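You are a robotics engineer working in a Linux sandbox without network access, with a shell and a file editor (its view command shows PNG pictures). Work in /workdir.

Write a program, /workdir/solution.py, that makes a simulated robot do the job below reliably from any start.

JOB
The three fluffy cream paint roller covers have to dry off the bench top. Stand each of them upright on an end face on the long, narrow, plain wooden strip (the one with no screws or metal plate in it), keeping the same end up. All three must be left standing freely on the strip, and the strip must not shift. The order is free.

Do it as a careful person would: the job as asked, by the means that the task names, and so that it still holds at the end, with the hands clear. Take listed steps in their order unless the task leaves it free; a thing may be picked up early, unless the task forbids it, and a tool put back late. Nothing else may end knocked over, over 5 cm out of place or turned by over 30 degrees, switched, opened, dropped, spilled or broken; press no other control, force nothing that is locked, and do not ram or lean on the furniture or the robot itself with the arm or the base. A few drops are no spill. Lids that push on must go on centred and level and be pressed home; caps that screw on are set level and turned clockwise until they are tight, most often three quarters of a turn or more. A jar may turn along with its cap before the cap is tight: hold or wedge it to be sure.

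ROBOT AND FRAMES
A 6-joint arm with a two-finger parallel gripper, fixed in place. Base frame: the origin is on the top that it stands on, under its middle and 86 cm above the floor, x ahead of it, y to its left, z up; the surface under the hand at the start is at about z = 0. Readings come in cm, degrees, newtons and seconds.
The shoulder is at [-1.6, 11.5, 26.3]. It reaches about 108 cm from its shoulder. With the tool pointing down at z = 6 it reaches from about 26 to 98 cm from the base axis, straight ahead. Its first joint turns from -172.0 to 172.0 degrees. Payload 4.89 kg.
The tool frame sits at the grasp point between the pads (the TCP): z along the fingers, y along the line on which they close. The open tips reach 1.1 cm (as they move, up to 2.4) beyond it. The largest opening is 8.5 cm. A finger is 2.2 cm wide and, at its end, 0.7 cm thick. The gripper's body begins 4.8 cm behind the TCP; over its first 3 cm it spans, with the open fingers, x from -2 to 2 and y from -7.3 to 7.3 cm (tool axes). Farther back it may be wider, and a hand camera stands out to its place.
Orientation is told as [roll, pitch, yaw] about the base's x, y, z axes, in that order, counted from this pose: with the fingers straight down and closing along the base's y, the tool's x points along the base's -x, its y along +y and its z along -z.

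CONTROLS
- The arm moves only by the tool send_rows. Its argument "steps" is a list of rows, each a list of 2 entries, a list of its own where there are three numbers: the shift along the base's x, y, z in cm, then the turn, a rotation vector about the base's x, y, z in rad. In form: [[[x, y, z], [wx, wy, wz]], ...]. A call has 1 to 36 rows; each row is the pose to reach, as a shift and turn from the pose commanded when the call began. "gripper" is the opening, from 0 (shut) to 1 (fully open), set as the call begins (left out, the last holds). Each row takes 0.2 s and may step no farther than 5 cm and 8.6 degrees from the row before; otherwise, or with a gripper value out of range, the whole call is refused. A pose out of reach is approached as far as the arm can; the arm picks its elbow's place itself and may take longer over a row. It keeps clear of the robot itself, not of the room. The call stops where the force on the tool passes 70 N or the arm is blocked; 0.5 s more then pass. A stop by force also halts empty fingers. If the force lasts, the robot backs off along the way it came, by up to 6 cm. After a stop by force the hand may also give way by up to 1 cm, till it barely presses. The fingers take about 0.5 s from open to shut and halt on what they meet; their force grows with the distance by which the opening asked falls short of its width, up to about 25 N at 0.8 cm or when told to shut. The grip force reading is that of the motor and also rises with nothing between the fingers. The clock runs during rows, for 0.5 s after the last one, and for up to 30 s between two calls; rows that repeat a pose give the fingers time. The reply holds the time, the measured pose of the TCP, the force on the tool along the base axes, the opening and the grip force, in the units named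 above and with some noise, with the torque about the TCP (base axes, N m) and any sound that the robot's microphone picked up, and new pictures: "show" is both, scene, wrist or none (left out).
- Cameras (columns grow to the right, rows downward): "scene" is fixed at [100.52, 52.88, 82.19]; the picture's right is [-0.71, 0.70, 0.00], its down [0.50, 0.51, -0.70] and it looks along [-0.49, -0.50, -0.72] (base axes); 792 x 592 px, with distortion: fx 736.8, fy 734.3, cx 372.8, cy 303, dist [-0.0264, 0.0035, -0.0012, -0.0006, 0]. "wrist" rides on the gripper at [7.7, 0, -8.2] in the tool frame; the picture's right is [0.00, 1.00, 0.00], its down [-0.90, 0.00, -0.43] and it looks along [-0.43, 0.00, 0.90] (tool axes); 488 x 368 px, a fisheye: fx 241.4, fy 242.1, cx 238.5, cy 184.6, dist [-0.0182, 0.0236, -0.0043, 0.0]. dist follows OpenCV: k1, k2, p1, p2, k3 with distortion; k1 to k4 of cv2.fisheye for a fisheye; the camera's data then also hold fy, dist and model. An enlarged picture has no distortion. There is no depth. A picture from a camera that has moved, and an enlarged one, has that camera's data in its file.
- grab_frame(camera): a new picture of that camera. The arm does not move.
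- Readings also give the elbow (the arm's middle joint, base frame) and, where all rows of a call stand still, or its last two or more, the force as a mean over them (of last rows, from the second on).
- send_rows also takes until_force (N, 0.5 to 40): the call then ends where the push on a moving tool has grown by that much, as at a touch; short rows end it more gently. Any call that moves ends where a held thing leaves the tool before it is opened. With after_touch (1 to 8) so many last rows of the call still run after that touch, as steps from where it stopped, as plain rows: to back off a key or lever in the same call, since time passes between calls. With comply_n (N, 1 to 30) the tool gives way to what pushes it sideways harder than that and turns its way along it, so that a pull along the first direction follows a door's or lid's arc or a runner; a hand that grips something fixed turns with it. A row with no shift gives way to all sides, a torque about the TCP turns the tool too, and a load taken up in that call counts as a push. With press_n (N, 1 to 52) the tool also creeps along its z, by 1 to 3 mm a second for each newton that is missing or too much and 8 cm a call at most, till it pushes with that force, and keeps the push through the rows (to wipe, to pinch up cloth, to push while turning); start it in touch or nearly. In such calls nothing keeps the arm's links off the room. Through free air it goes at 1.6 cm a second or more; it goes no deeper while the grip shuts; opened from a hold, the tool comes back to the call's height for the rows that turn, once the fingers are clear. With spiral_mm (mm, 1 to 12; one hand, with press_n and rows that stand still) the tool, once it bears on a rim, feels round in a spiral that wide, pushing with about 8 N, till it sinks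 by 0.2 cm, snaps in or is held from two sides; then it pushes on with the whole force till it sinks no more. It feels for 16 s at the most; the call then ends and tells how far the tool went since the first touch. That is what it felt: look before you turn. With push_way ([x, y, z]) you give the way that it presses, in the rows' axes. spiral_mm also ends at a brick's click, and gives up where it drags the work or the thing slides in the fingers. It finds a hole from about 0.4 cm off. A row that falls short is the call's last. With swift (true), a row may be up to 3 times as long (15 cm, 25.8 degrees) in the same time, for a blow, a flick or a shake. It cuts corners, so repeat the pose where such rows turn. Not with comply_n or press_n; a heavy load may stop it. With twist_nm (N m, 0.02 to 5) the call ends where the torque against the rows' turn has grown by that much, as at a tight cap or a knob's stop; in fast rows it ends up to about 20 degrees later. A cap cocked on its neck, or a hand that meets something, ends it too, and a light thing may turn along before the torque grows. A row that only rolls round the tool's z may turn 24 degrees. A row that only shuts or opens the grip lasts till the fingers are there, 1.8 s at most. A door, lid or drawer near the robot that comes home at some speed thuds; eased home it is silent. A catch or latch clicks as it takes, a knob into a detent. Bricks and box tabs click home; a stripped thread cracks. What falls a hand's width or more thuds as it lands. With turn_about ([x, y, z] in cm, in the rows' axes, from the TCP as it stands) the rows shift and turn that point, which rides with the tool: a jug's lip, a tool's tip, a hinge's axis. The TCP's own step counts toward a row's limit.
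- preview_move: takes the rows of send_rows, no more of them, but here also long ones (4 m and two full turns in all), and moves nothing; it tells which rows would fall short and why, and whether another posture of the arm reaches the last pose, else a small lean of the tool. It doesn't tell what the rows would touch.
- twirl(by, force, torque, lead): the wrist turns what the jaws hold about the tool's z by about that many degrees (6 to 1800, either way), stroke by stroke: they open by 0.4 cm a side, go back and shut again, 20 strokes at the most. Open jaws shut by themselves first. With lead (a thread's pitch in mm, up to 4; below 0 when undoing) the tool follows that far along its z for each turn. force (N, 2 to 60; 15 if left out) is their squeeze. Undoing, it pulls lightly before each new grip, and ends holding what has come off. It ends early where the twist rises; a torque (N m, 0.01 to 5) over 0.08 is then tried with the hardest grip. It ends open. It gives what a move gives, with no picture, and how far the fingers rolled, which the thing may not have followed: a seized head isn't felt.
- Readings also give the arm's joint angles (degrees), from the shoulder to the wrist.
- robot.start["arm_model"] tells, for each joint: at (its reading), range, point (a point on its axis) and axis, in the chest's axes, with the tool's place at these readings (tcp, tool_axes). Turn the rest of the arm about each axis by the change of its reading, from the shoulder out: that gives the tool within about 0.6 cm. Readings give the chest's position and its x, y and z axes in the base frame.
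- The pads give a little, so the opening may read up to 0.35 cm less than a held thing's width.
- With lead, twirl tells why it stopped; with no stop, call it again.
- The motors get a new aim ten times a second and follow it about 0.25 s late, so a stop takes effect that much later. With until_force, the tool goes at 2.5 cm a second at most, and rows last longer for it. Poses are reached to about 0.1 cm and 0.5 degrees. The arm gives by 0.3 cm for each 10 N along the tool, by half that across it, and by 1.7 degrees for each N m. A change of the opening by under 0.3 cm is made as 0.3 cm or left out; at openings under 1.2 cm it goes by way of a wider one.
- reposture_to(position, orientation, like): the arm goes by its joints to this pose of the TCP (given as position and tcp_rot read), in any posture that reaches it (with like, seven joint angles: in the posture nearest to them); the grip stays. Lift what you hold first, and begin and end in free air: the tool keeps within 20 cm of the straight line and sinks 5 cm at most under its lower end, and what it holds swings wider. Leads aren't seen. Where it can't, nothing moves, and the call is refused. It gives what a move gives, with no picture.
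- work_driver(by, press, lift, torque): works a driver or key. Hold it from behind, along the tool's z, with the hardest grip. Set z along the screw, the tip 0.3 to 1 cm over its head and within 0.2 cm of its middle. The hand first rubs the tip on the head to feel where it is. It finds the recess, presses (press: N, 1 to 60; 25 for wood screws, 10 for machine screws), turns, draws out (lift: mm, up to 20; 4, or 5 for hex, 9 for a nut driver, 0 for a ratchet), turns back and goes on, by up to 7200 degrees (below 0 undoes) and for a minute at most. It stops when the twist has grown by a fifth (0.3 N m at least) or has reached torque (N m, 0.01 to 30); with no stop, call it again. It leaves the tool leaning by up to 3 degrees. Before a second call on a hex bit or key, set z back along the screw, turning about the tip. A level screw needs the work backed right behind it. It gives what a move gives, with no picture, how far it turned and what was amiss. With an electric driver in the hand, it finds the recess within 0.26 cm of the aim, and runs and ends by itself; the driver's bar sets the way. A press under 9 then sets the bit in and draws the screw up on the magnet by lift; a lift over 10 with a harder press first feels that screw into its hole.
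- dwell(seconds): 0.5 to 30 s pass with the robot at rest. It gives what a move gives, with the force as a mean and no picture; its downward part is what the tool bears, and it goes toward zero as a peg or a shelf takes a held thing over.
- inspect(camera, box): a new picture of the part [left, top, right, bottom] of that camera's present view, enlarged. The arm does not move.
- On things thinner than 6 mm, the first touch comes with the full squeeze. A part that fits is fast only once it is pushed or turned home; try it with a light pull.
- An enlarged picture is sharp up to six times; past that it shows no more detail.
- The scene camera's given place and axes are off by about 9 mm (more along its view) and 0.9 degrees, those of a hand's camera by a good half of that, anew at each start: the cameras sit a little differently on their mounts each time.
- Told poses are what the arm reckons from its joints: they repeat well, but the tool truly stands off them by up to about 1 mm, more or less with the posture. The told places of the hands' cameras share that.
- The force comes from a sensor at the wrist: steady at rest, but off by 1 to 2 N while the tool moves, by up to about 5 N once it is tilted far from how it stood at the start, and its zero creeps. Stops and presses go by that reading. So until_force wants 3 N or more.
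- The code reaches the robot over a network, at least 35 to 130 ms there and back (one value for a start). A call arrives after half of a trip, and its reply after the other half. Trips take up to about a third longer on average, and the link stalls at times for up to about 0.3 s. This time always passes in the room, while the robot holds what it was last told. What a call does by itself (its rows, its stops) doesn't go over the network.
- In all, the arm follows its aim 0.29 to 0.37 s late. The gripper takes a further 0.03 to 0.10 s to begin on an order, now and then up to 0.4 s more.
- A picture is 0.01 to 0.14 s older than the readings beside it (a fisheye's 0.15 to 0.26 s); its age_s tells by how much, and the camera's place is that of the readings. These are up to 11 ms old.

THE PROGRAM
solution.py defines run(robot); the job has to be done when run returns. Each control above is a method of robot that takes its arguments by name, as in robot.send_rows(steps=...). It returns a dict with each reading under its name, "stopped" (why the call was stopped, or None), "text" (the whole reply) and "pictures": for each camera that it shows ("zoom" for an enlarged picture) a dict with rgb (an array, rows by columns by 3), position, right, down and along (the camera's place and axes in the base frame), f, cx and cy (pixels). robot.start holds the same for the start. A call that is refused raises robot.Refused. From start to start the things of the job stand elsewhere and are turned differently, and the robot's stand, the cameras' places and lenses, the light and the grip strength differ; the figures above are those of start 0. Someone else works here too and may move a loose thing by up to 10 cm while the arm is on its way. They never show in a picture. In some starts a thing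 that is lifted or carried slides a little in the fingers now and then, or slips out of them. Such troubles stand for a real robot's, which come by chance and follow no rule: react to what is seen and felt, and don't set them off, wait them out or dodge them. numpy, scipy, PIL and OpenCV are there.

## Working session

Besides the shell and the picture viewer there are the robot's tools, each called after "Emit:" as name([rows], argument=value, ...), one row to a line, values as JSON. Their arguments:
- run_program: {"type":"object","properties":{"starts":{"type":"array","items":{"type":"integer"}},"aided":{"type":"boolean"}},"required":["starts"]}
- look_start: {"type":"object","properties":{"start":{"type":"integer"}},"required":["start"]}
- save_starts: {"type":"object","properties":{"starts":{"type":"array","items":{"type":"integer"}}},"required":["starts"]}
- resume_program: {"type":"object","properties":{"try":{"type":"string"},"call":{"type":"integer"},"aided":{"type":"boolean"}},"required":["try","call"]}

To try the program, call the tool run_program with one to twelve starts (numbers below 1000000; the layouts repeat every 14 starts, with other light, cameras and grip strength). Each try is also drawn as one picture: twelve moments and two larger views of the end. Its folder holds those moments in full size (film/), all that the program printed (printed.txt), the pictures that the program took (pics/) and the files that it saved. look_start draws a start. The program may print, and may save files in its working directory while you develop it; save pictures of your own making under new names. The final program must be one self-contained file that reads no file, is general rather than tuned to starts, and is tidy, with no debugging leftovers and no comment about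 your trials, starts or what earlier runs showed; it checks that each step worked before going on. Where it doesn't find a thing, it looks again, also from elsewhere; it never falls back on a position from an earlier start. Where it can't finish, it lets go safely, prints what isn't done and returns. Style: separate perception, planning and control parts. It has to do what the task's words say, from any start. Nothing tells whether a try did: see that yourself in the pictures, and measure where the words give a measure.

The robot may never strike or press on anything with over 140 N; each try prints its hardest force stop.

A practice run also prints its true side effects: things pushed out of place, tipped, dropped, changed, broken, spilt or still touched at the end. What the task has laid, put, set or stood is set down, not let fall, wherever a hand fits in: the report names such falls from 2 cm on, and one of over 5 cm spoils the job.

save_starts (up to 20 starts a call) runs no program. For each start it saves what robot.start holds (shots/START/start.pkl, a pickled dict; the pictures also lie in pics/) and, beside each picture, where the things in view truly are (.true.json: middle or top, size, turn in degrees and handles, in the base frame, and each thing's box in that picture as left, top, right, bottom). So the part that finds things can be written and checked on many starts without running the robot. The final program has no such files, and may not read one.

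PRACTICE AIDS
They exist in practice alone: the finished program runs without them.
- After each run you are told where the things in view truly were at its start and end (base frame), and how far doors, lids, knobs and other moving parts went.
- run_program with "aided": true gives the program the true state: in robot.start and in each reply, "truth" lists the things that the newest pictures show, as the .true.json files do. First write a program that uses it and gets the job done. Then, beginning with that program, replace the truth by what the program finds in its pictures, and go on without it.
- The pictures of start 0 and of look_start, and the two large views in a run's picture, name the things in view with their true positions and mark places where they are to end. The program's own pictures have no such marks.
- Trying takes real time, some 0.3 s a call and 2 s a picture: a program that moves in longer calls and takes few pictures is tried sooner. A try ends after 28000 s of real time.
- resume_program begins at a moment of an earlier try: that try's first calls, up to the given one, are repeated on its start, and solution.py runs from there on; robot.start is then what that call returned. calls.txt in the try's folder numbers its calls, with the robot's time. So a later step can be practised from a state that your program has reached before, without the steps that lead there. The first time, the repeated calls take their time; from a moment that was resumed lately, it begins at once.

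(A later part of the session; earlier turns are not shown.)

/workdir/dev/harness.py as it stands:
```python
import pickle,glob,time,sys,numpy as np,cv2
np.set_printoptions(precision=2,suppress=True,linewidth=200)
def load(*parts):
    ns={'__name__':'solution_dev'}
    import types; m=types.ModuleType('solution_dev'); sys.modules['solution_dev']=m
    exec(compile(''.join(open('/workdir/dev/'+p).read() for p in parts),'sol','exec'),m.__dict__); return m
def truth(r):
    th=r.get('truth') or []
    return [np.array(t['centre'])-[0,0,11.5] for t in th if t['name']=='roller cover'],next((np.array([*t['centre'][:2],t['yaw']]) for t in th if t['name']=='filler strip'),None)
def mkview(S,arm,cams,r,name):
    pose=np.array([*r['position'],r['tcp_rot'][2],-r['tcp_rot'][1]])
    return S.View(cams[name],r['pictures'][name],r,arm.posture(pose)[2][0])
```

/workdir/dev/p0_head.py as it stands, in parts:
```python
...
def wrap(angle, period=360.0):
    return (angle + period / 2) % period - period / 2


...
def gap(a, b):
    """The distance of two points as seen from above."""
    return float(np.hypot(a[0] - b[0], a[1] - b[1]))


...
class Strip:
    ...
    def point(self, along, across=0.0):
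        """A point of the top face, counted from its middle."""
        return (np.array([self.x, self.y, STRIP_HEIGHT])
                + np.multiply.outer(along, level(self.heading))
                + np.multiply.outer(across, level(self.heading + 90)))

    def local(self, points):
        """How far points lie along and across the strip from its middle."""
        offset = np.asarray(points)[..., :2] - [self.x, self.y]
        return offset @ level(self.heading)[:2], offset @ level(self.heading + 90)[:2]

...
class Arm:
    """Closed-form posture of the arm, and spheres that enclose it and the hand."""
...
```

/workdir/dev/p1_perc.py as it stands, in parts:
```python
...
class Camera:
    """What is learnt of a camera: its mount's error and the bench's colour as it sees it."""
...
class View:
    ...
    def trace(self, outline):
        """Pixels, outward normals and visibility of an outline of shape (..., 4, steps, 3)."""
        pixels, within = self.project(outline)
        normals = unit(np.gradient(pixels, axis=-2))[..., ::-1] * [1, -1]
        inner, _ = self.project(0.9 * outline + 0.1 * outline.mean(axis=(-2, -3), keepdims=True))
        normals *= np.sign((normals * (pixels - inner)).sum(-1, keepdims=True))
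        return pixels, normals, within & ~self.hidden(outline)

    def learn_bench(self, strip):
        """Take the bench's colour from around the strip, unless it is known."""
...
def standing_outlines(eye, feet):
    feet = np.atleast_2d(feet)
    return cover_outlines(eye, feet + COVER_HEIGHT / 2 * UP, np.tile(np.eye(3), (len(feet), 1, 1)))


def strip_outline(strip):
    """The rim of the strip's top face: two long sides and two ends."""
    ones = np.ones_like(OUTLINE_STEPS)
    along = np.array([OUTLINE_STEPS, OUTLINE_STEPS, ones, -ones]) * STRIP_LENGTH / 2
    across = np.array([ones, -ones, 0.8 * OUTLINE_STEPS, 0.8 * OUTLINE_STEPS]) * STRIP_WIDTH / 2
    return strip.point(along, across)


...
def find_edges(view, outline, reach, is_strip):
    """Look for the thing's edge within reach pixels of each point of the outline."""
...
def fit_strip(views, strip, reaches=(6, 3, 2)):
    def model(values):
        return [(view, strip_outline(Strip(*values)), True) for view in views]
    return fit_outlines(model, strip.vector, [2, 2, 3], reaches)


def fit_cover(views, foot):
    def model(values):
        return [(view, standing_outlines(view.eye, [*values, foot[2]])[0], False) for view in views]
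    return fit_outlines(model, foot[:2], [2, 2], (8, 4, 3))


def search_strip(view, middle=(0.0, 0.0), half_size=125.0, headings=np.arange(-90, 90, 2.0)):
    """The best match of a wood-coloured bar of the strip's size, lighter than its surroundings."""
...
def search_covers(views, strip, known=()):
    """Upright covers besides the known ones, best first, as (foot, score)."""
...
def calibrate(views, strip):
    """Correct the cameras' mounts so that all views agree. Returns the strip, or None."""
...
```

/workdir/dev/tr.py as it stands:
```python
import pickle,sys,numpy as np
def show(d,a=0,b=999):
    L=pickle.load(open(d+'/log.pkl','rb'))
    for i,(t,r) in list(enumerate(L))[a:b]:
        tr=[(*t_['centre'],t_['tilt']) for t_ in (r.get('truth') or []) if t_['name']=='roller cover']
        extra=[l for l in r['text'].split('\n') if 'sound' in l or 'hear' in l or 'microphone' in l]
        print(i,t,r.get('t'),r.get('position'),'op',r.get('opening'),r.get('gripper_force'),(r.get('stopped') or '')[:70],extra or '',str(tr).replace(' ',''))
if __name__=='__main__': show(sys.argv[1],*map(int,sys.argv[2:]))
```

```bash
cd /workdir/dev; cat > t_cal.py <<'EOF'
from harness import *
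S=load('p0_head.py','p1_perc.py')
runs=sys.argv[1:] or sorted(glob.glob('../runs/00[46]_start*'))
def alltruth(L,i):
    for t,r in L[:i+1][::-1]:
        cov,st=truth(r)
        if len(cov)==3 and st is not None: return cov,st
    return [],None
for d in runs:
    L=pickle.load(open(d+'/log.pkl','rb')); arm=S.Arm(L[0][1]); cams={n:S.Camera(n) for n in('scene','wrist')}
    idx=[i for i,(t,r) in enumerate(L) if t=='survey' and r.get('pictures')]
    if not idx: print(d,'none'); continue
    cov,st=alltruth(L,idx[-1])
    t=time.time()
    rise=[r for tg,r in L if tg=='rise' and r.get('pictures')][0]
    v0=mkview(S,arm,cams,rise,'scene'); b,sc=S.search_strip(v0); v0.learn_bench(b)
    b=S.Strip(*S.fit_strip([v0],b).values)
    views=[v0]+[mkview(S,arm,cams,L[i][1],n) for i in idx for n in L[i][1]['pictures']]
    for v in views: v.learn_bench(b)
    s=S.calibrate(views,b); t=time.time()-t
    if s is None: print(d,'FAILED'); continue
    e=s.vector-st; e[2]=S.wrap(e[2],180)
    fit,sight,feet=S.calibrate.last
    t2=time.time(); cs=S.search_covers(views,s); out=[]
    for f,k in cs:
        ft=S.fit_cover(views,f); out.append('%.2f(%.2f %.2f)'%(min(S.gap(ft.values,c) for c in cov),k,ft.support))
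    T=S.Strip(*st); al,ac=T.local(s.point(0))
    print(d[8:],'strip al %.2f ac %.2f h %.2f'%(al,ac,e[2]),len(sight),len(feet),out,'%.1fs %.1fs'%(t,time.time()-t2),cams['scene'].error,cams['wrist'].error)
EOF
python t_cal.py
```

```text
004_start1 strip al -0.04 ac -0.07 h -0.19 18 3 ['0.15(3.56 0.89)', '0.27(2.91 0.77)', '0.64(2.74 0.87)'] 2.4s 0.5s [-0.77 -0.23 -1.48  0.11 -0.56  0.77] [-0.28  0.49  0.29 -0.97 -0.48  0.34]
004_start10 strip al 0.07 ac 0.13 h 0.06 19 3 ['0.26(3.71 0.97)', '0.09(3.61 0.88)', '0.12(2.26 0.79)'] 2.4s 0.4s [ 0.07 -0.94 -0.99  0.56  0.05 -0.48] [-0.06 -0.1  -0.1  -0.04  0.3   0.14]
004_start11 strip al -0.06 ac -0.12 h 0.08 16 4 ['0.58(3.08 0.87)', '0.40(2.08 0.95)', '0.28(1.72 0.76)'] 2.2s 0.4s [-0.31 -2.09 -2.8   0.06 -0.07 -0.16] [ 0.38  0.06  0.01 -0.03 -0.7   0.09]
004_start12 strip al 0.07 ac 0.02 h 0.55 17 3 ['0.32(3.36 0.92)', '0.25(2.45 0.83)', '0.39(2.08 0.88)'] 1.9s 0.5s [-0.04 -0.23 -0.45  0.21  0.06 -0.31] [ 0.17  0.18 -0.08 -0.14 -0.03  0.01]
004_start13 strip al 0.23 ac -0.04 h 0.05 16 3 ['0.11(4.05 0.96)', '0.10(3.71 0.93)', '0.29(2.00 0.89)'] 2.0s 0.4s [ 0.69 -1.01 -1.15 -0.27  0.98 -0.76] [-0.33  0.1  -0.38  0.09 -0.04  0.13]
004_start2 strip al -0.05 ac -0.10 h -0.04 16 3 ['0.75(2.57 0.81)', '0.39(2.08 0.68)', '0.53(1.50 0.76)'] 2.4s 0.4s [-0.86 -0.68  1.09  0.46  1.07  0.26] [-0.02  0.35  0.95  0.18  0.14  0.01]
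004_start20 strip al 0.02 ac -0.02 h -0.21 19 3 ['0.63(3.53 0.98)', '0.05(3.08 0.83)', '0.38(2.05 0.84)'] 2.0s 0.4s [-0.25 -1.07 -2.4  -0.11 -0.52  0.19] [ 0.28  0.58 -0.76  0.02  0.54  0.11]
004_start3 strip al 0.05 ac -0.03 h 0.06 11 3 ['0.32(2.78 0.98)', '0.18(0.87 0.72)', '0.15(0.78 0.69)'] 1.8s 0.3s [-0.51 -0.68  0.05  0.41  0.16  1.04] [ 0.11  0.76 -1.15  0.48 -0.22 -0.05]
004_start4 strip al -0.01 ac -0.04 h 0.23 14 3 ['0.19(2.13 0.78)', '0.07(2.00 0.72)', '0.08(1.95 0.71)'] 1.9s 0.3s [-0.17  0.24 -0.9   0.79  0.42 -1.01] [-0.64  0.36  0.03  0.62  0.31  0.17]
004_start5 strip al -0.13 ac -0.06 h 0.09 19 3 ['0.50(4.00 0.95)', '0.81(3.34 0.96)', '0.15(1.50 0.74)'] 2.6s 0.4s [-0.98  0.21  0.52  0.15  0.24  0.03] [-0.23  0.05 -0.21 -0.    0.15  0.36]
004_start7 strip al 0.34 ac 0.04 h 0.15 19 3 ['0.22(3.69 0.87)', '0.24(3.58 0.82)', '0.57(2.09 0.83)'] 2.0s 0.5s [ 0.23 -1.12 -0.21  0.51  0.47  0.43] [-0.03  0.53 -0.35 -0.1   0.03 -0.23]
004_start9 strip al -0.03 ac 0.10 h -0.27 17 3 ['0.27(3.50 0.91)', '0.10(2.69 0.84)', '0.21(1.97 0.85)'] 2.5s 0.6s [-0.11 -0.3   0.19  0.53  0.2   0.38] [-0.5   0.32 -0.05 -0.11  0.27  0.03]
006_start1 strip al -0.04 ac -0.07 h -0.19 18 3 ['0.15(3.56 0.89)', '0.27(2.91 0.77)', '0.64(2.74 0.87)'] 1.9s 0.4s [-0.77 -0.23 -1.48  0.11 -0.56  0.77] [-0.28  0.49  0.29 -0.97 -0.48  0.34]
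006_start12 strip al 0.07 ac 0.02 h 0.52 17 3 ['0.32(3.35 0.91)', '0.25(2.41 0.82)', '0.41(2.09 0.88)'] 1.8s 0.5s [-0.03 -0.16 -0.49  0.17  0.05 -0.32] [ 0.16  0.17 -0.08 -0.13 -0.04 -0.02]
006_start14 strip al -0.10 ac 0.12 h 0.35 18 3 ['0.07(2.94 0.78)', '0.39(2.86 0.89)', '0.18(2.41 0.80)'] 2.0s 0.4s [ 0.29 -1.37 -0.88  0.14 -0.06 -0.29] [ 0.4  -0.04 -0.25 -0.08 -0.96  0.4 ]
../runs/006_start15 FAILED
006_start16 strip al -0.00 ac -0.07 h 0.04 9 4 ['0.06(2.24 0.52)', '1.03(1.43 0.41)', '0.74(1.30 0.47)'] 2.3s 0.4s [-0.08 -0.02  0.03 -0.28  0.42  0.48] [-0.1  -0.5   0.18 -0.15  0.09  0.34]
006_start17 strip al -0.18 ac -0.01 h 0.13 17 3 ['0.41(2.87 0.85)', '0.05(2.15 0.79)', '0.10(1.80 0.73)'] 2.7s 0.6s [-0.15 -0.44 -1.03  0.24  0.26  1.08] [-0.29  0.35 -0.42 -0.08  0.48  0.41]
006_start18 strip al 0.10 ac -0.16 h -0.29 17 3 ['0.14(2.78 0.81)', '0.27(2.54 0.87)', '0.45(2.47 0.77)'] 2.6s 0.7s [ 0.76  0.26 -0.91 -0.14  0.32 -0.46] [ 0.43  0.23  0.47  0.19  0.48 -0.16]
006_start5 strip al -0.11 ac -0.04 h 0.25 18 3 ['0.52(3.99 0.94)', '0.82(3.37 0.94)', '0.17(1.56 0.77)'] 2.6s 0.5s [-0.8   0.12  0.49  0.21  0.37  0.1 ] [-0.33  0.09 -0.22 -0.03  0.01  0.47]
```

```bash
cd /workdir/dev; cat >> harness.py <<'EOF'
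def alltruth(L,i):
    for t,r in L[:i+1][::-1]:
        cov,st=truth(r)
        if len(cov)==3 and st is not None: return cov,st
    return [],None
def draw(S,v,outs,scale=1,cream=False,reach=4):
    im=v.picture['rgb'].copy()
    if cream: im=np.dstack([(v.cream*255).astype(np.uint8)]*3)
    im=cv2.resize(im,None,fx=scale,fy=scale,interpolation=cv2.INTER_CUBIC)
    for o,is_strip in outs:
        px,n,vis=v.trace(o); e=S.find_edges(v,o,reach,is_strip)
        for p,a,sh,f,q in zip(px.reshape(-1,2),vis.ravel(),e.shown.ravel(),e.found.ravel(),e.pixels.reshape(-1,2)):
            if not np.all(abs(p)<3000): continue
            c=(0,200,0) if f else (255,0,0) if sh else (0,0,255)
            cv2.circle(im,tuple(int(x) for x in (p+.5)*scale),1,c,-1)
    return im
def sheet(ims,path,cols=3):
    h=max(i.shape[0] for i in ims); w=max(i.shape[1] for i in ims); rows=-(-len(ims)//cols)
    out=np.zeros((rows*h,cols*w,3),np.uint8)
    for k,i in enumerate(ims): out[k//cols*h:k//cols*h+i.shape[0],k%cols*w:k%cols*w+i.shape[1]]=i
    cv2.imwrite(path,out[...,::-1])
EOF
cat > t_cal2.py <<'EOF'
from harness import *
S=load('p0_head.py','p1_perc.py')
d=sys.argv[1]
L=pickle.load(open(d+'/log.pkl','rb')); arm=S.Arm(L[0][1]); cams={n:S.Camera(n) for n in('scene','wrist')}
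idx=[i for i,(t,r) in enumerate(L) if t=='survey' and r.get('pictures')]
cov,st=alltruth(L,idx[-1])
rise=[r for tg,r in L if tg=='rise' and r.get('pictures')][0]
v0=mkview(S,arm,cams,rise,'scene'); b,sc=S.search_strip(v0); v0.learn_bench(b)
print(b,sc,st)
b=S.Strip(*S.fit_strip([v0],b).values)
views=[v0]+[mkview(S,arm,cams,L[i][1],n) for i in idx for n in L[i][1]['pictures']]
for v in views: v.learn_bench(b)
print(cams['scene'].bench,cams['wrist'].bench)
s=S.calibrate(views,b)
for v in views:
    near,sc=S.search_strip(v,(b.x,b.y),42.,b.heading+np.arange(-6,7,2)); f=S.fit_strip([v],near or b); print(v.camera.name,near,sc,f.values,f.matched,f.shown)
ims=[]
W=[v for v in views if v.camera.name=='wrist']
for cr in(False,True):
  for v in W:
    ims.append(draw(S,v,[(S.strip_outline(S.Strip(*st)),True)]+[(S.standing_outlines(v.eye,c)[0],False) for c in cov],1,cr))
sheet(ims,'../m_a.png')
sheet([draw(S,v0,[(S.strip_outline(S.Strip(*st)),True)]+[(S.standing_outlines(v0.eye,c)[0],False) for c in cov],1,cr) for cr in (0,1)],'../m_b.png',2)
EOF
python t_cal2.py ../runs/006_start15
```

```text
Strip(x=np.float64(22.79087873625653), y=np.float64(-65.24435490085904), heading=2.0) 0.8660386800765991 [ 56.1   4.8 175. ]
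[-0.05  0.3 ] [-0.03  0.13]
scene Strip(x=np.float64(22.932557645122465), y=np.float64(-65.07754885203963), heading=1.6241922163140627) 0.8772369623184204 [ 21.95 -66.1    1.62] [22] [32]
wrist Strip(x=np.float64(-12.790585792108637), y=np.float64(-94.85972904593186), heading=3.6241922163140625) 0.4304566979408264 [-12.79 -94.86   3.62] [0] [0]
scene Strip(x=np.float64(23.432356763359643), y=np.float64(-65.06337699932587), heading=1.6241922163140627) 0.896582841873169 [ 23.42 -66.04   1.6 ] [24] [36]
wrist Strip(x=np.float64(56.987024258602446), y=np.float64(-30.026426805170274), heading=-2.3758077836859375) 0.2857970893383026 [ 57.   -30.1   -2.44] [7] [25]
wrist None 0.0 [ 21.96 -66.11   1.62] [0] [0]
```

View /workdir/m_a.png

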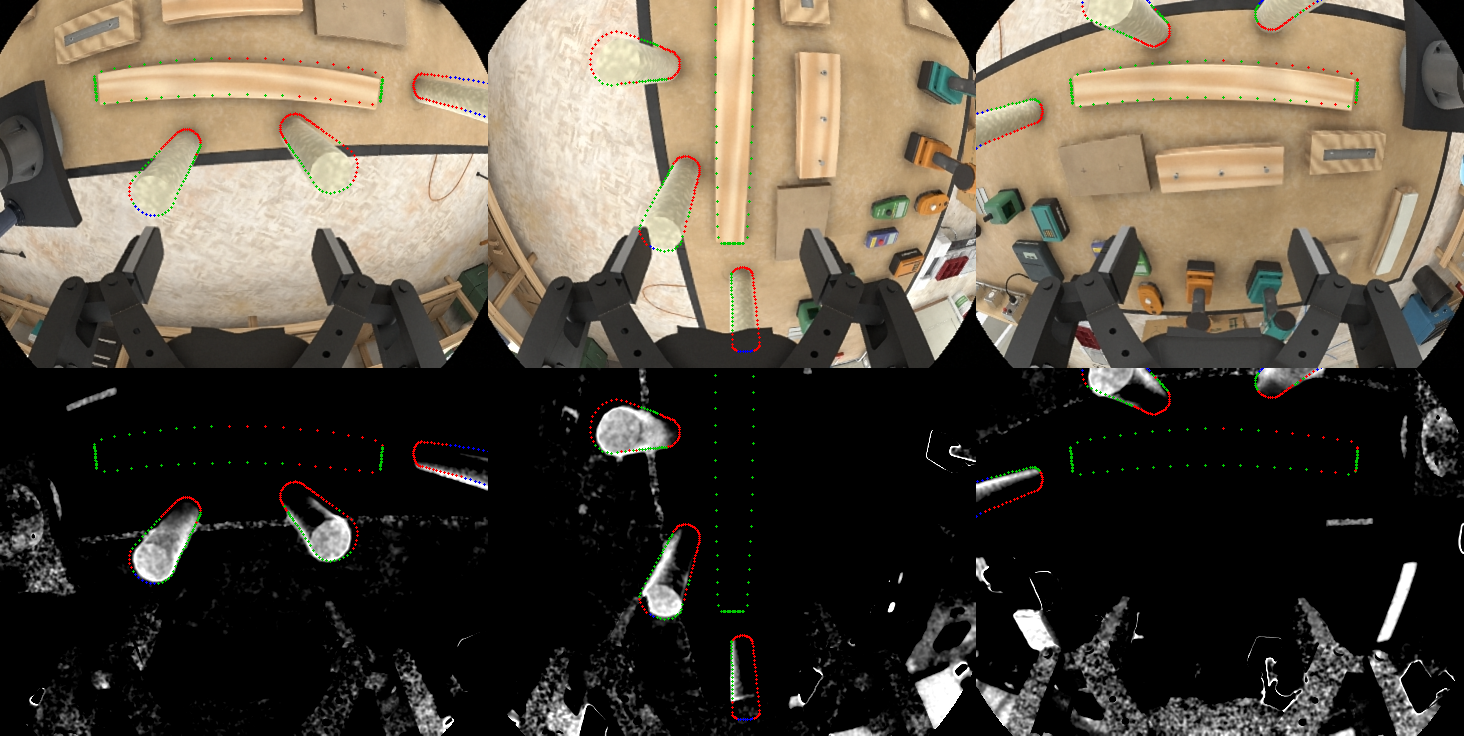

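View /workdir/m_b.png

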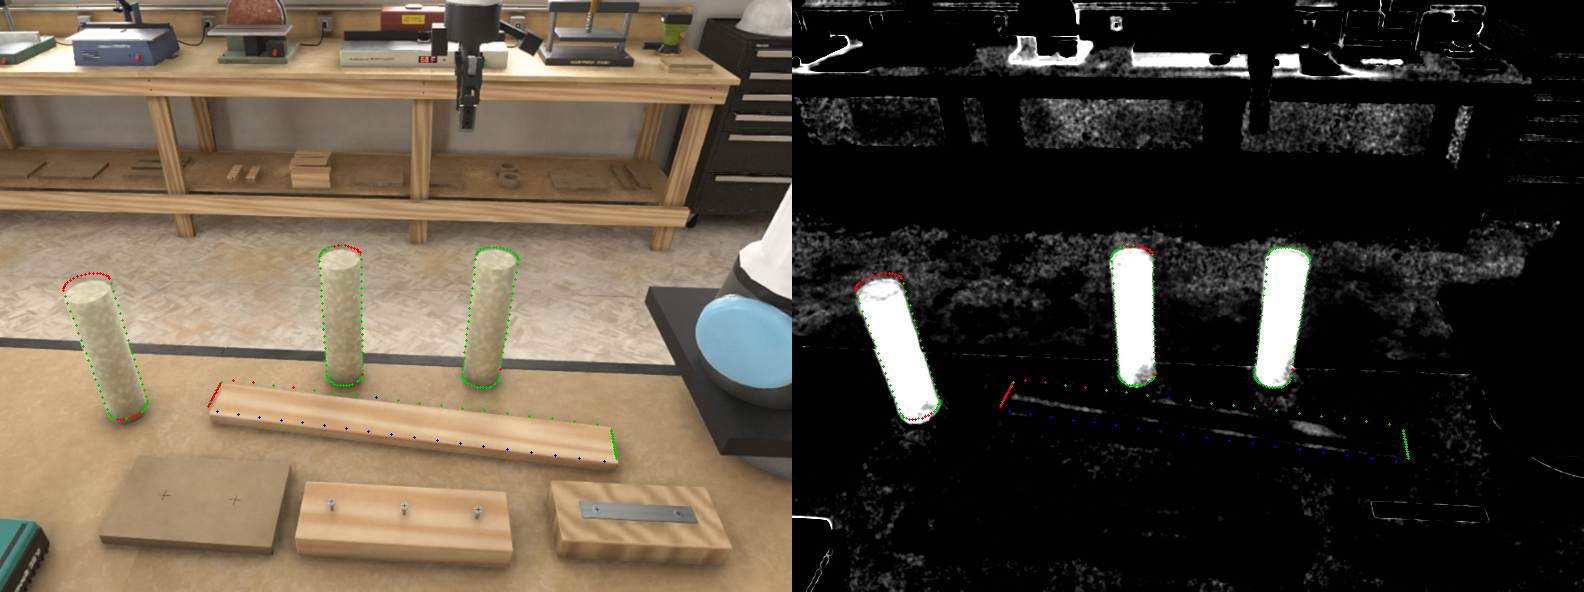

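```bash
cd /workdir/dev; python - <<'EOF'
import json,glob
for s in (15,16,3):
    t=json.load(open(f'../shots/{s}/pics/000_scene.true.json'))
    print(s,[(x['name'],x.get('centre'),x.get('size')) for x in t['things']])
EOF
```

```text
15 [('roller cover', [44.1, -7.8, 11.5], [6.0, 6.0, 23.0]), ('filler strip', [56.1, 4.8, 1.0], [60.0, 7.0, 2.0]), ('roller cover', [66.7, -6.4, 11.5], [6.0, 6.0, 23.0]), ('roller cover', [99.9, 3.9, 11.5], [6.0, 6.0, 23.0])]
16 [('roller cover', [50.3, -6.9, 11.5], [6.0, 6.0, 23.0]), ('filler strip', [57.8, 9.2, 1.0], [60.0, 7.0, 2.0]), ('roller cover', [76.7, -7.3, 11.5], [6.0, 6.0, 23.0]), ('roller cover', [92.2, -8.2, 11.5], [6.0, 6.0, 23.0]), ('wall cleat second screw', [55.8, 27.0, 5.4], None), ('wall cleat first screw', [46.8, 27.0, 5.4], None), ('wall cleat third screw', [64.8, 27.0, 5.4], None), ('wall cleat', [55.8, 27.0, 1.9], [26.0, 8.5, 3.8]), ('old blocking second screw', [31.8, 25.0, 3.9], None)]
3 [('roller cover', [104.5, -8.4, 11.5], [6.0, 6.0, 23.0]), ('filler strip', [65.4, -10.0, 1.0], [60.0, 7.0, 2.0]), ('roller cover', [50.3, 6.9, 11.5], [6.0, 6.0, 23.0]), ('roller cover', [31.8, 6.7, 11.5], [6.0, 6.0, 23.0]), ('screw gun direction switch', [45.6, -55.1, 17.6], None), ('screw gun', [45.9, -55.3, 14.7], [14.3, 6.6, 18.1]), ('screw gun trigger', [45.5, -58.0, 16.1], None), ('screw gun chuck', [44.3, -64.5, 20.8], None), ('moisture meter measure button', [29.0, -45.3, 3.4], None), ('drawer front', [42.4, -25.0, 1.0], [22.0, 13.0, 1.9]), ('moisture meter', [29.0, -47.0, 1.3], [6.5, 12.5, 2.6]), ('laser measure measure button', [19.0, -45.5, 3.6], None), ('screw gun battery', [46.0, -55.0, 2.8], [11.6, 7.6, 5.6]), ('wall cleat third screw', [60.4, -27.0, 5.4], None), ('pilot drill direction switch', [63.6, -57.1, 17.6],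 None), ('pilot drill', [63.9, -57.3, 14.7], [14.3, 6.6, 18.1])]
```

```bash
cd /workdir/dev; python tr.py ../runs/006_start14 5 30 | cut -c1-260; python tr.py ../runs/006_start17 5 40 | cut -c1-260; cat > t_v.py <<'EOF'
from harness import *
ims=[]
for d,tags in (('006_start14',('hover','down','lift')),('006_start17',('down','lift','carry')),('006_start18',('down','lift','carry'))):
    L=pickle.load(open('../runs/'+d+'/log.pkl','rb'))
    rs=[(i,t,r) for i,(t,r) in enumerate(L) if t in tags and r.get('pictures')]
    for i,t,r in rs[:4]:
        im=r['pictures']['wrist']['rgb'].copy(); cv2.putText(im,f'{d} {i} {t} {r["tcp_rot"][1]:.0f}',(60,20),0,.5,(255,0,0),1); ims.append(im)
sheet(ims,'../m_a.png',4)
EOF
python t_v.py
```

```text
5 hover 22.0 [90.79, 4.2, 29.99] op 8.53 0.0   []
6 down 25.2 [90.81, 4.18, 19.81] op 8.53 0.0   []
7 close 27.3 [90.88, 4.19, 20.29] op 2.96 25.1   []
8 settle 28.8 [90.87, 4.2, 20.29] op 2.96 23.9   []
9 lift 31.4 [90.73, 4.2, 23.84] op 2.91 23.9   []
10 carry 34.6 [76.17, 8.11, 24.28] op 2.91 23.5   []
11 set 37.4 [76.22, 8.09, 22.28] op 2.91 24.3 stopped in row 11: the force on the tool changed by as much as was ask  []
12 open 39.4 [76.22, 8.09, 22.27] op 8.53 0.0   []
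13 retreat 42.4 [76.2, 8.07, 32.03] op 8.53 0.0   [(55.3,-7.6,11.5,0),(69.0,-5.0,11.5,0),(75.9,8.3,13.5,0)]
14 hover 45.5 [69.07, -5.03, 30.0] op 8.53 0.0   [(55.3,-7.6,11.5,0),(69.0,-5.0,11.5,0),(75.9,8.3,13.5,0)]
15 down 48.7 [68.97, -5.0, 19.81] op 8.53 0.0   [(55.3,-7.6,11.5,0),(69.0,-5.0,11.5,0),(75.9,8.3,13.5,0)]
16 close 50.6 [68.99, -5.0, 20.14] op 2.99 24.4   [(55.3,-7.6,11.5,0),(69.0,-5.0,11.5,0),(75.9,8.3,13.5,0)]
17 settle 52.1 [69.0, -5.0, 20.15] op 2.91 24.8   [(55.3,-7.6,11.5,0),(69.0,-5.0,11.5,0),(75.9,8.3,13.5,0)]
18 lift 54.7 [68.94, -5.01, 23.93] op 2.89 25.4   [(55.3,-7.6,11.5,0),(68.8,-5.0,11.6,0),(75.9,8.3,13.5,0)]
19 carry 58.0 [62.22, 8.12, 24.32] op 2.91 23.9   [(55.3,-7.6,11.5,0),(64.2,6.7,11.8,12),(75.8,11.5,13.5,0)]
20 set 59.4 [62.24, 8.08, 24.33] op 2.91 24.3 stopped in row 4: the force on the tool changed by as much as was aske  [(55.3,-7.6,11.5,0),(64.2,6.7,11.8,12),(75.8,11.5,13.5,0)]
21 open 61.3 [62.2, 8.17, 24.3] op 8.53 0.0   [(53.5,-8.8,11.8,11),(58.5,0.1,10.6,40),(75.8,11.6,13.5,0)]
22 retreat 64.1 [62.28, 8.09, 32.04] op 8.53 0.0  ['heard: thud'] [(52.5,-0.4,3.0,90),(75.8,11.6,13.5,0)]
23 hover 67.2 [58.49, 0.06, 29.99] op 8.53 0.0   [(27.2,-39.4,-83.0,90),(52.5,-0.4,3.0,90),(75.8,11.6,13.5,0)]
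24 rise 69.6 [58.51, 0.09, 39.99] op 8.53 0.0   [(27.2,-39.4,-83.0,90),(52.5,-0.4,3.0,90),(75.8,11.6,13.5,0)]
5 hover 21.9 [99.73, -7.99, 30.01] op 8.51 0.0   [(104.5,-8.4,11.5,0),(50.3,6.9,11.5,0),(31.8,6.7,11.5,0)]
6 down 25.2 [104.52, -8.48, 19.84] op 8.51 0.0   [(104.5,-8.4,11.5,0),(50.3,6.9,11.5,0),(31.8,6.7,11.5,0)]
7 close 27.6 [104.5, -8.47, 20.21] op 2.8 32.3   [(104.6,-8.6,11.5,1),(50.3,6.9,11.5,0),(31.8,6.7,11.5,0)]
8 settle 29.2 [104.48, -8.45, 20.2] op 2.8 33.3   [(104.6,-8.5,11.5,1),(50.3,6.9,11.5,0),(31.8,6.7,11.5,0)]
9 lift 31.7 [104.54, -8.43, 23.88] op 2.8 32.8   [(104.6,-8.5,15.2,1),(50.3,6.9,11.5,0),(31.8,6.7,11.5,0)]
10 carry 35.1 [87.48, -9.98, 24.35] op 2.8 31.9   [(92.4,-10.0,13.1,30),(50.3,6.9,11.5,0),(31.8,6.7,11.5,0)]
11 set 38.0 [87.36, -10.0, 22.12] op 2.8 31.4 stopped in row 11: the force on the tool changed by as much as was ask  [(92.8,-10.1,11.1,33),(50.3,6.9,11.5,0),(31.8,6.7,11.5,0)]
12 open 40.4 [87.35, -10.0, 22.11] op 8.51 0.1   [(88.7,-10.2,5.0,90),(50.3,6.9,11.5,0),(31.8,6.7,11.5,0)]
13 retreat 43.5 [82.74, -10.02, 31.98] op 8.51 0.0   [(88.7,-10.2,5.0,90),(50.3,6.9,11.5,0),(31.8,6.7,11.5,0)]
14 hover 48.1 [50.25, 6.87, 30.0] op 8.51 0.1   [(88.7,-10.2,5.0,90),(50.3,6.9,11.5,0),(31.8,6.7,11.5,0)]
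15 down 51.3 [50.37, 6.94, 19.82] op 8.51 0.0   [(88.7,-10.2,5.0,90),(50.3,6.9,11.5,0),(31.8,6.7,11.5,0)]
16 close 53.1 [50.39, 6.91, 20.2] op 2.91 32.2   [(88.7,-10.2,5.0,90),(50.3,6.8,11.5,0),(31.8,6.7,11.5,0)]
17 settle 54.7 [50.34, 6.94, 20.2] op 2.83 31.0   [(88.7,-10.2,5.0,90),(50.2,6.9,11.5,0),(31.8,6.7,11.5,0)]
18 lift 57.3 [50.32, 6.96, 23.9] op 2.83 30.7   [(88.7,-10.2,5.0,90),(50.2,6.9,15.2,0),(31.8,6.7,11.5,0)]
19 carry 60.6 [50.14, -10.02, 24.32] op 2.83 31.0   [(88.7,-10.2,5.0,90),(50.0,-10.2,15.6,0),(31.8,6.7,11.5,0)]
20 set 63.4 [50.19, -10.01, 22.2] op 2.83 30.8 stopped in row 11: the force on the tool changed by as much as was ask  [(88.7,-10.2,5.0,90),(50.0,-10.1,13.5,0),(31.8,6.7,11.5,0)]
21 open 65.4 [50.19, -10.01, 22.19] op 8.51 0.0   [(88.7,-10.2,5.0,90),(50.1,-10.0,13.5,0),(31.8,6.7,11.5,0)]
22 retreat 68.5 [50.24, -10.03, 32.02] op 8.51 0.0   [(88.7,-10.2,5.0,90),(50.1,-10.0,13.5,0),(31.8,6.7,11.5,0)]
23 hover 72.2 [31.83, 6.74, 29.96] op 8.51 0.0   [(88.7,-10.2,5.0,90),(50.1,-10.0,13.5,0),(31.8,6.7,11.5,0)]
24 down 75.4 [31.75, 6.69, 19.81] op 8.51 0.1   [(88.7,-10.2,5.0,90),(50.1,-10.0,13.5,0),(31.8,6.7,11.5,0)]
25 close 77.2 [31.81, 6.62, 20.12] op 2.91 32.5   [(88.7,-10.2,5.0,90),(50.1,-10.0,13.5,0),(31.8,6.6,11.5,0)]
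26 settle 78.8 [31.84, 6.59, 20.13] op 2.83 32.0   [(88.7,-10.2,5.0,90),(50.1,-10.0,13.5,0),(31.8,6.6,11.5,0)]
27 lift 81.4 [31.74, 6.77, 24.0] op 2.83 31.4   [(88.7,-10.2,5.0,90),(50.1,-10.0,13.5,0),(31.8,6.8,15.4,0)]
28 carry 87.7 [83.38, -8.88, 24.27] op 2.83 31.3   [(89.5,-13.0,5.0,90),(50.1,-10.0,13.5,0),(83.4,-8.9,15.7,1)]
29 carry 89.5 [87.16, -9.96, 24.3] op 2.83 31.7   [(89.7,-17.4,3.0,90),(50.1,-10.0,13.5,0),(87.2,-10.0,15.7,1)]
30 set 92.2 [87.17, -9.98, 22.35] op 2.83 31.4 stopped in row 11: the force on the tool changed by as much as was ask  [(89.7,-17.4,3.0,90),(50.1,-10.0,13.5,0),(87.2,-10.1,13.5,0)]
31 open 94.2 [87.17, -9.98, 22.32] op 8.51 0.0   [(89.7,-17.4,3.0,90),(50.1,-10.0,13.5,0),(87.3,-10.1,13.5,0)]
32 retreat 97.2 [87.2, -9.99, 32.0] op 8.51 0.0   [(89.7,-17.4,3.0,90),(50.1,-10.0,13.5,0),(87.3,-10.1,13.5,0)]
33 rise 99.3 [87.25, -10.0, 40.0] op 8.51 0.1   [(89.7,-17.4,3.0,90),(50.1,-10.0,13.5,0),(87.3,-10.1,13.5,0)]
```

View /workdir/m_a.png

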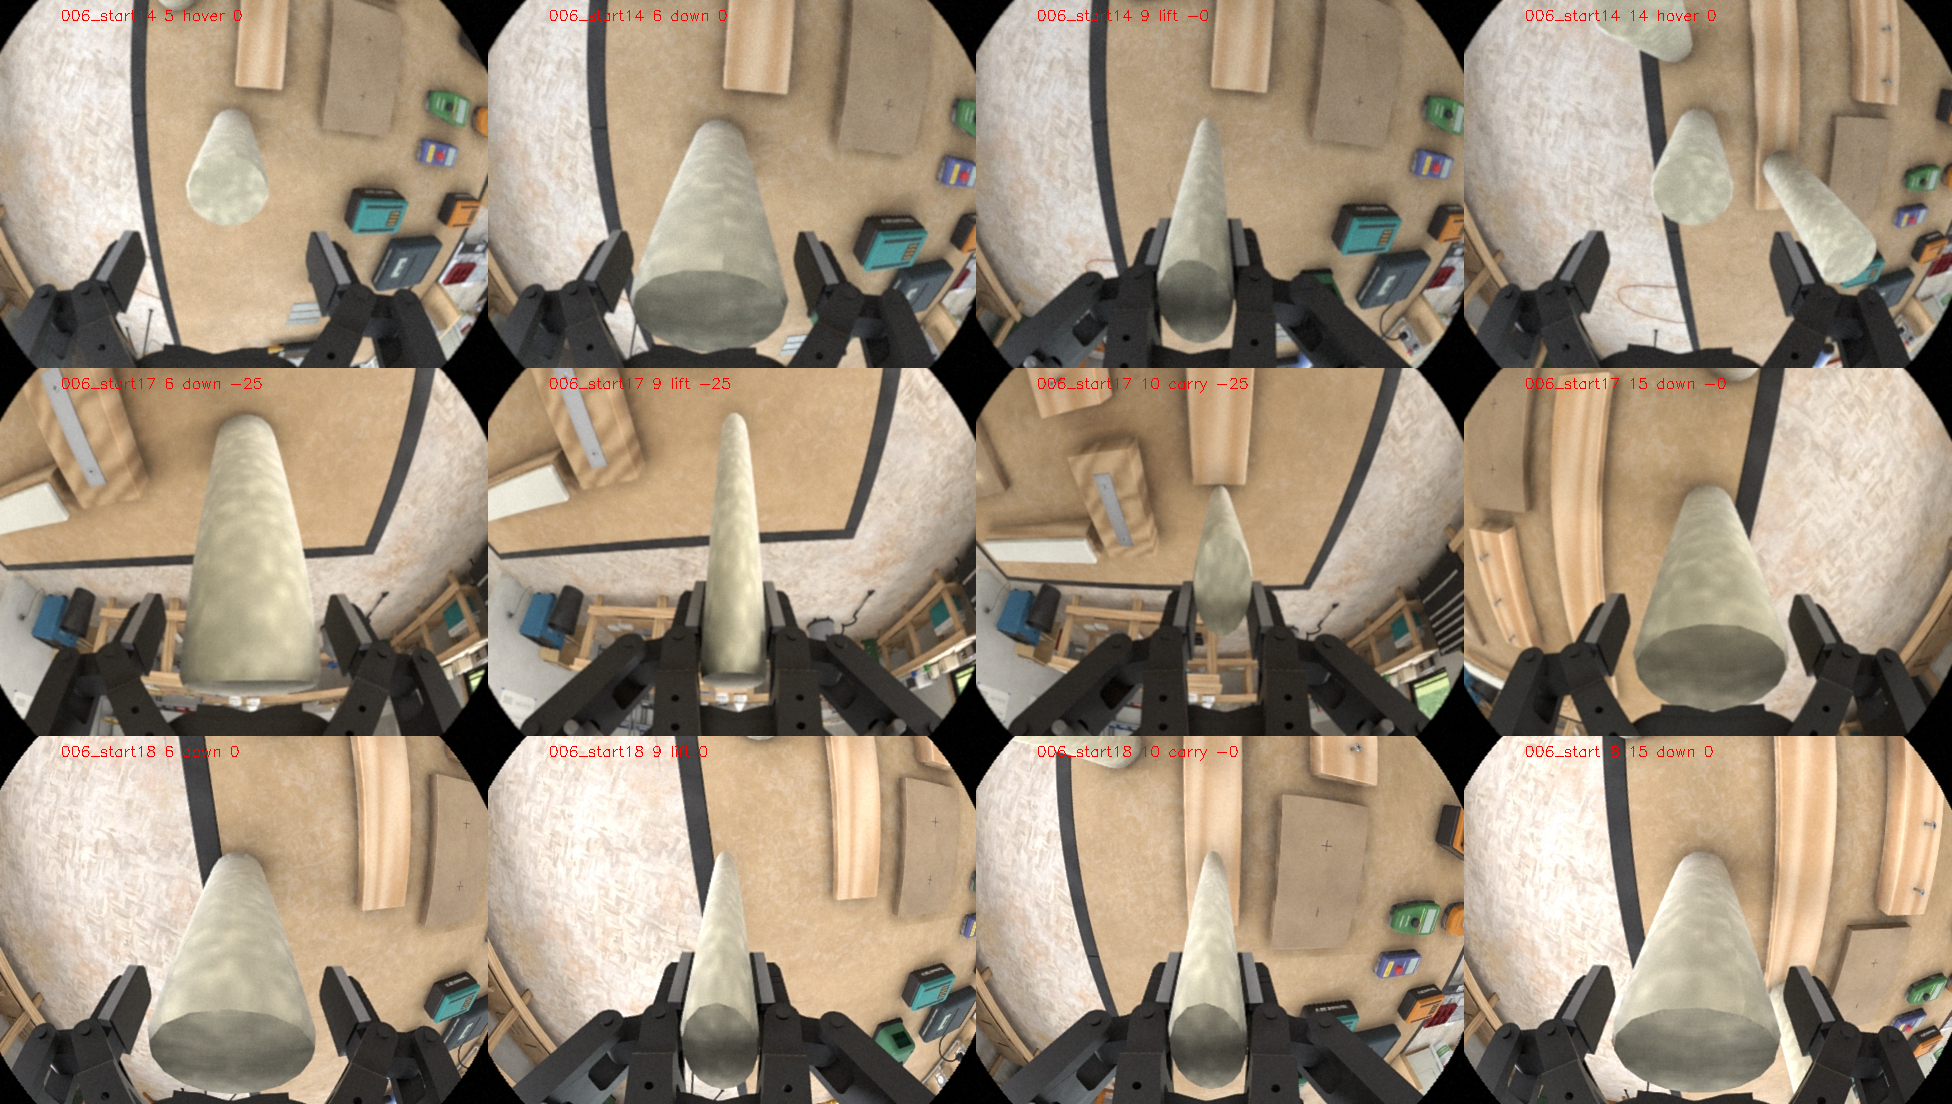

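```bash
cd /workdir/dev; python t_cal2.py ../runs/006_start16
```

```text
Strip(x=np.float64(57.755270986892555), y=np.float64(8.020515770859646), heading=2.0) 0.7299666404724121 [57.8  9.2  2. ]
[-0.03  0.26] [-0.01  0.23]
scene Strip(x=np.float64(57.66173219542562), y=np.float64(9.150789274993093), heading=1.2455037061266525) 0.7267511487007141 [56.55  9.08  2.05] [35] [35]
wrist Strip(x=np.float64(57.66173219542562), y=np.float64(9.150789274993093), heading=1.2455037061266525) 0.9749146103858948 [57.82  9.15  2.08] [72] [72]
scene Strip(x=np.float64(57.626854185465284), y=np.float64(9.149421655522756), heading=3.2455037061266525) 0.7292336225509644 [56.54  9.08  2.05] [35] [35]
wrist Strip(x=np.float64(57.66173219542562), y=np.float64(9.150789274993093), heading=1.2455037061266525) 0.7814390659332275 [57.83  9.11  2.  ] [50] [50]
wrist Strip(x=np.float64(57.66173219542562), y=np.float64(9.150789274993093), heading=1.2455037061266525) 0.9725658893585205 [57.74  9.14  2.05] [72] [72]
```

View /workdir/m_a.png

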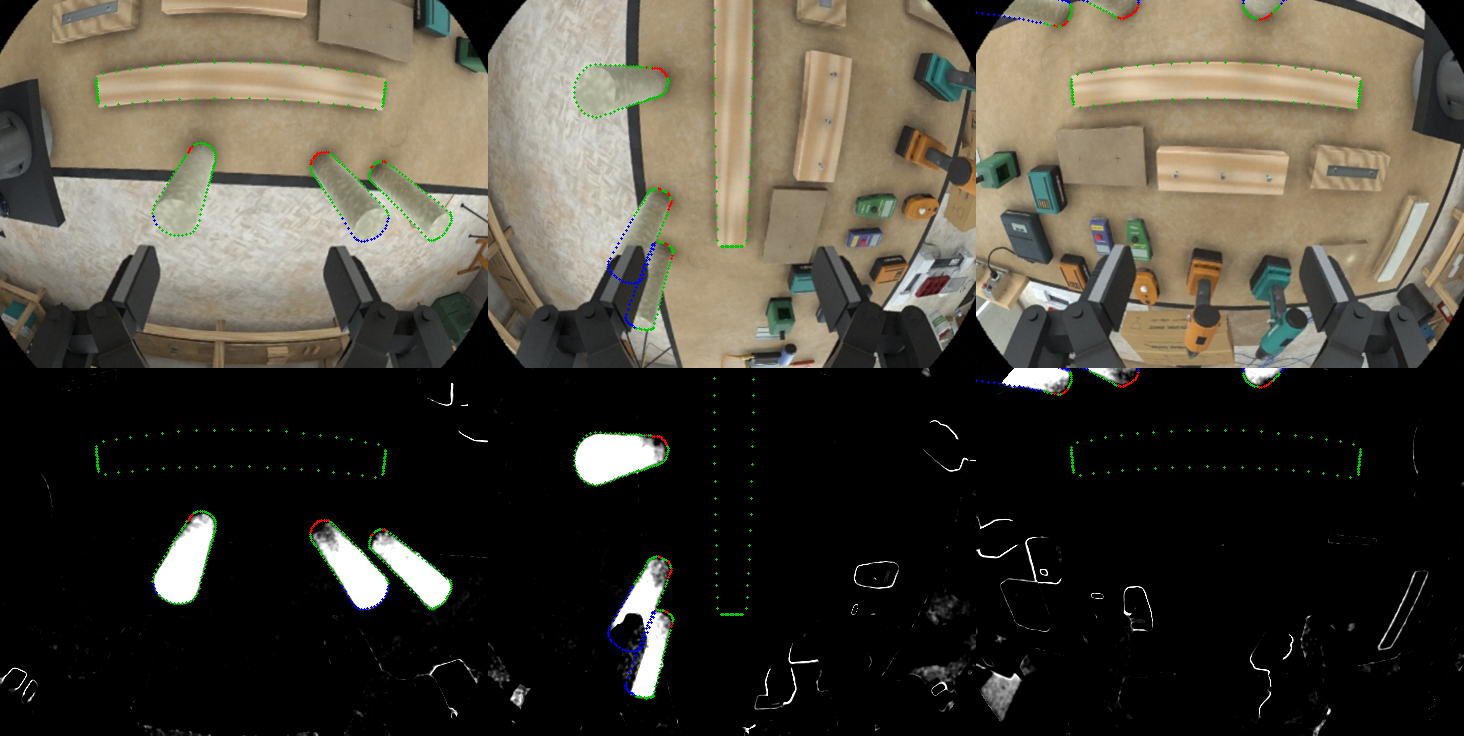

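View /workdir/m_b.png

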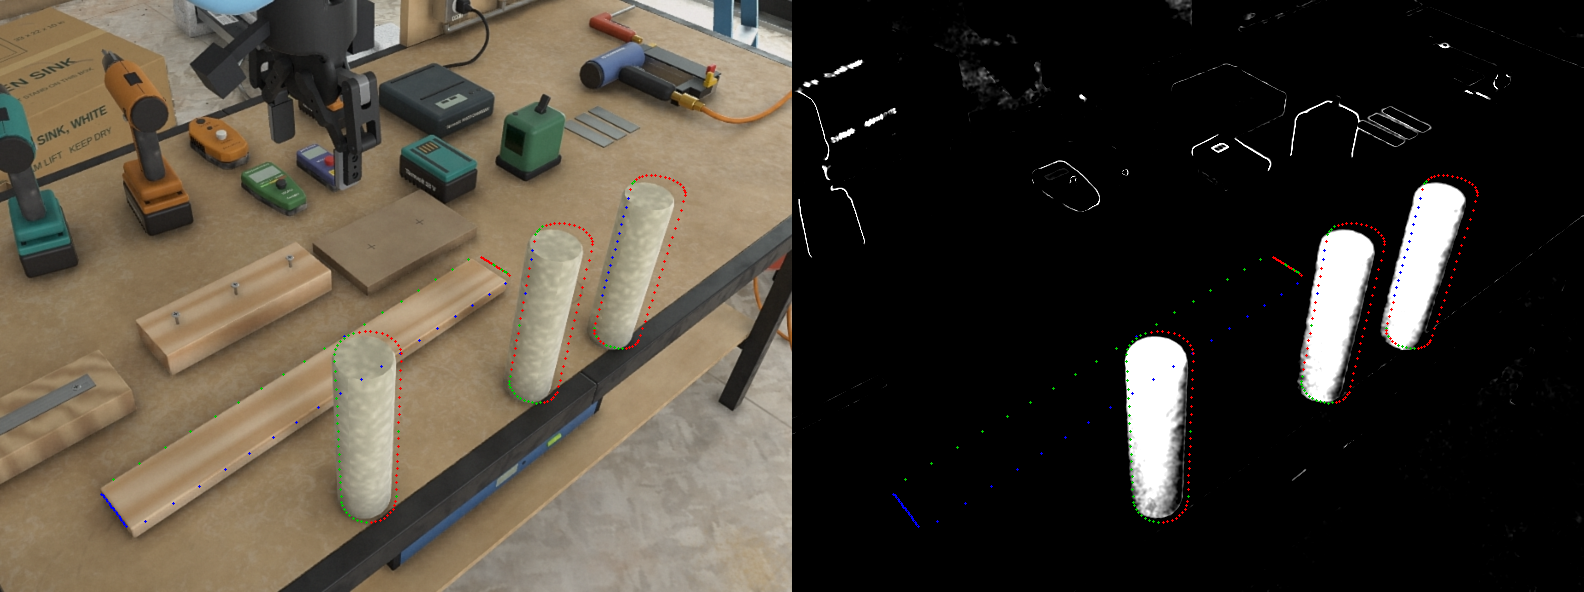

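```bash
cd /workdir/dev; cat > t_mv.py <<'EOF'
from harness import *
for d in sorted(glob.glob('../runs/00[246]_start*')):
    try: L=pickle.load(open(d+'/log.pkl','rb'))
    except Exception as e: continue
    first={}; ev=set()
    for i,(t,r) in enumerate(L):
        for th in r.get('truth') or []:
            if 'centre' not in th or th['name']=='roller cover': continue
            k=th['name']; c=np.array(th['centre'])
            if k in first and np.linalg.norm(c-first[k])>1 and k not in ev: ev.add(k); print(d,i,t,k,first[k],c)
            first.setdefault(k,c)
EOF
python t_mv.py | head -40; ls ../runs/006_start14; cat ../runs/006_start14/calls.txt | head -20
```

```text
../runs/006_start14 19 carry filler strip [54.2  8.1  1. ] [54.1 10.1  1. ]
calls.txt
film
film.png
log.pkl
pics
printed.txt
solution.py
trace.txt
1 2.6 s send_rows
2 7.2 s send_rows
3 12.0 s send_rows
4 16.8 s send_rows
5 22.0 s send_rows
6 25.2 s send_rows
7 27.3 s send_rows
8 28.8 s dwell
9 31.4 s send_rows
10 34.6 s send_rows
11 37.4 s send_rows
12 39.4 s send_rows
13 42.4 s send_rows
14 45.5 s send_rows
15 48.7 s send_rows
16 50.6 s send_rows
17 52.1 s dwell
18 54.7 s send_rows
19 58.0 s send_rows
20 59.4 s send_rows
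```

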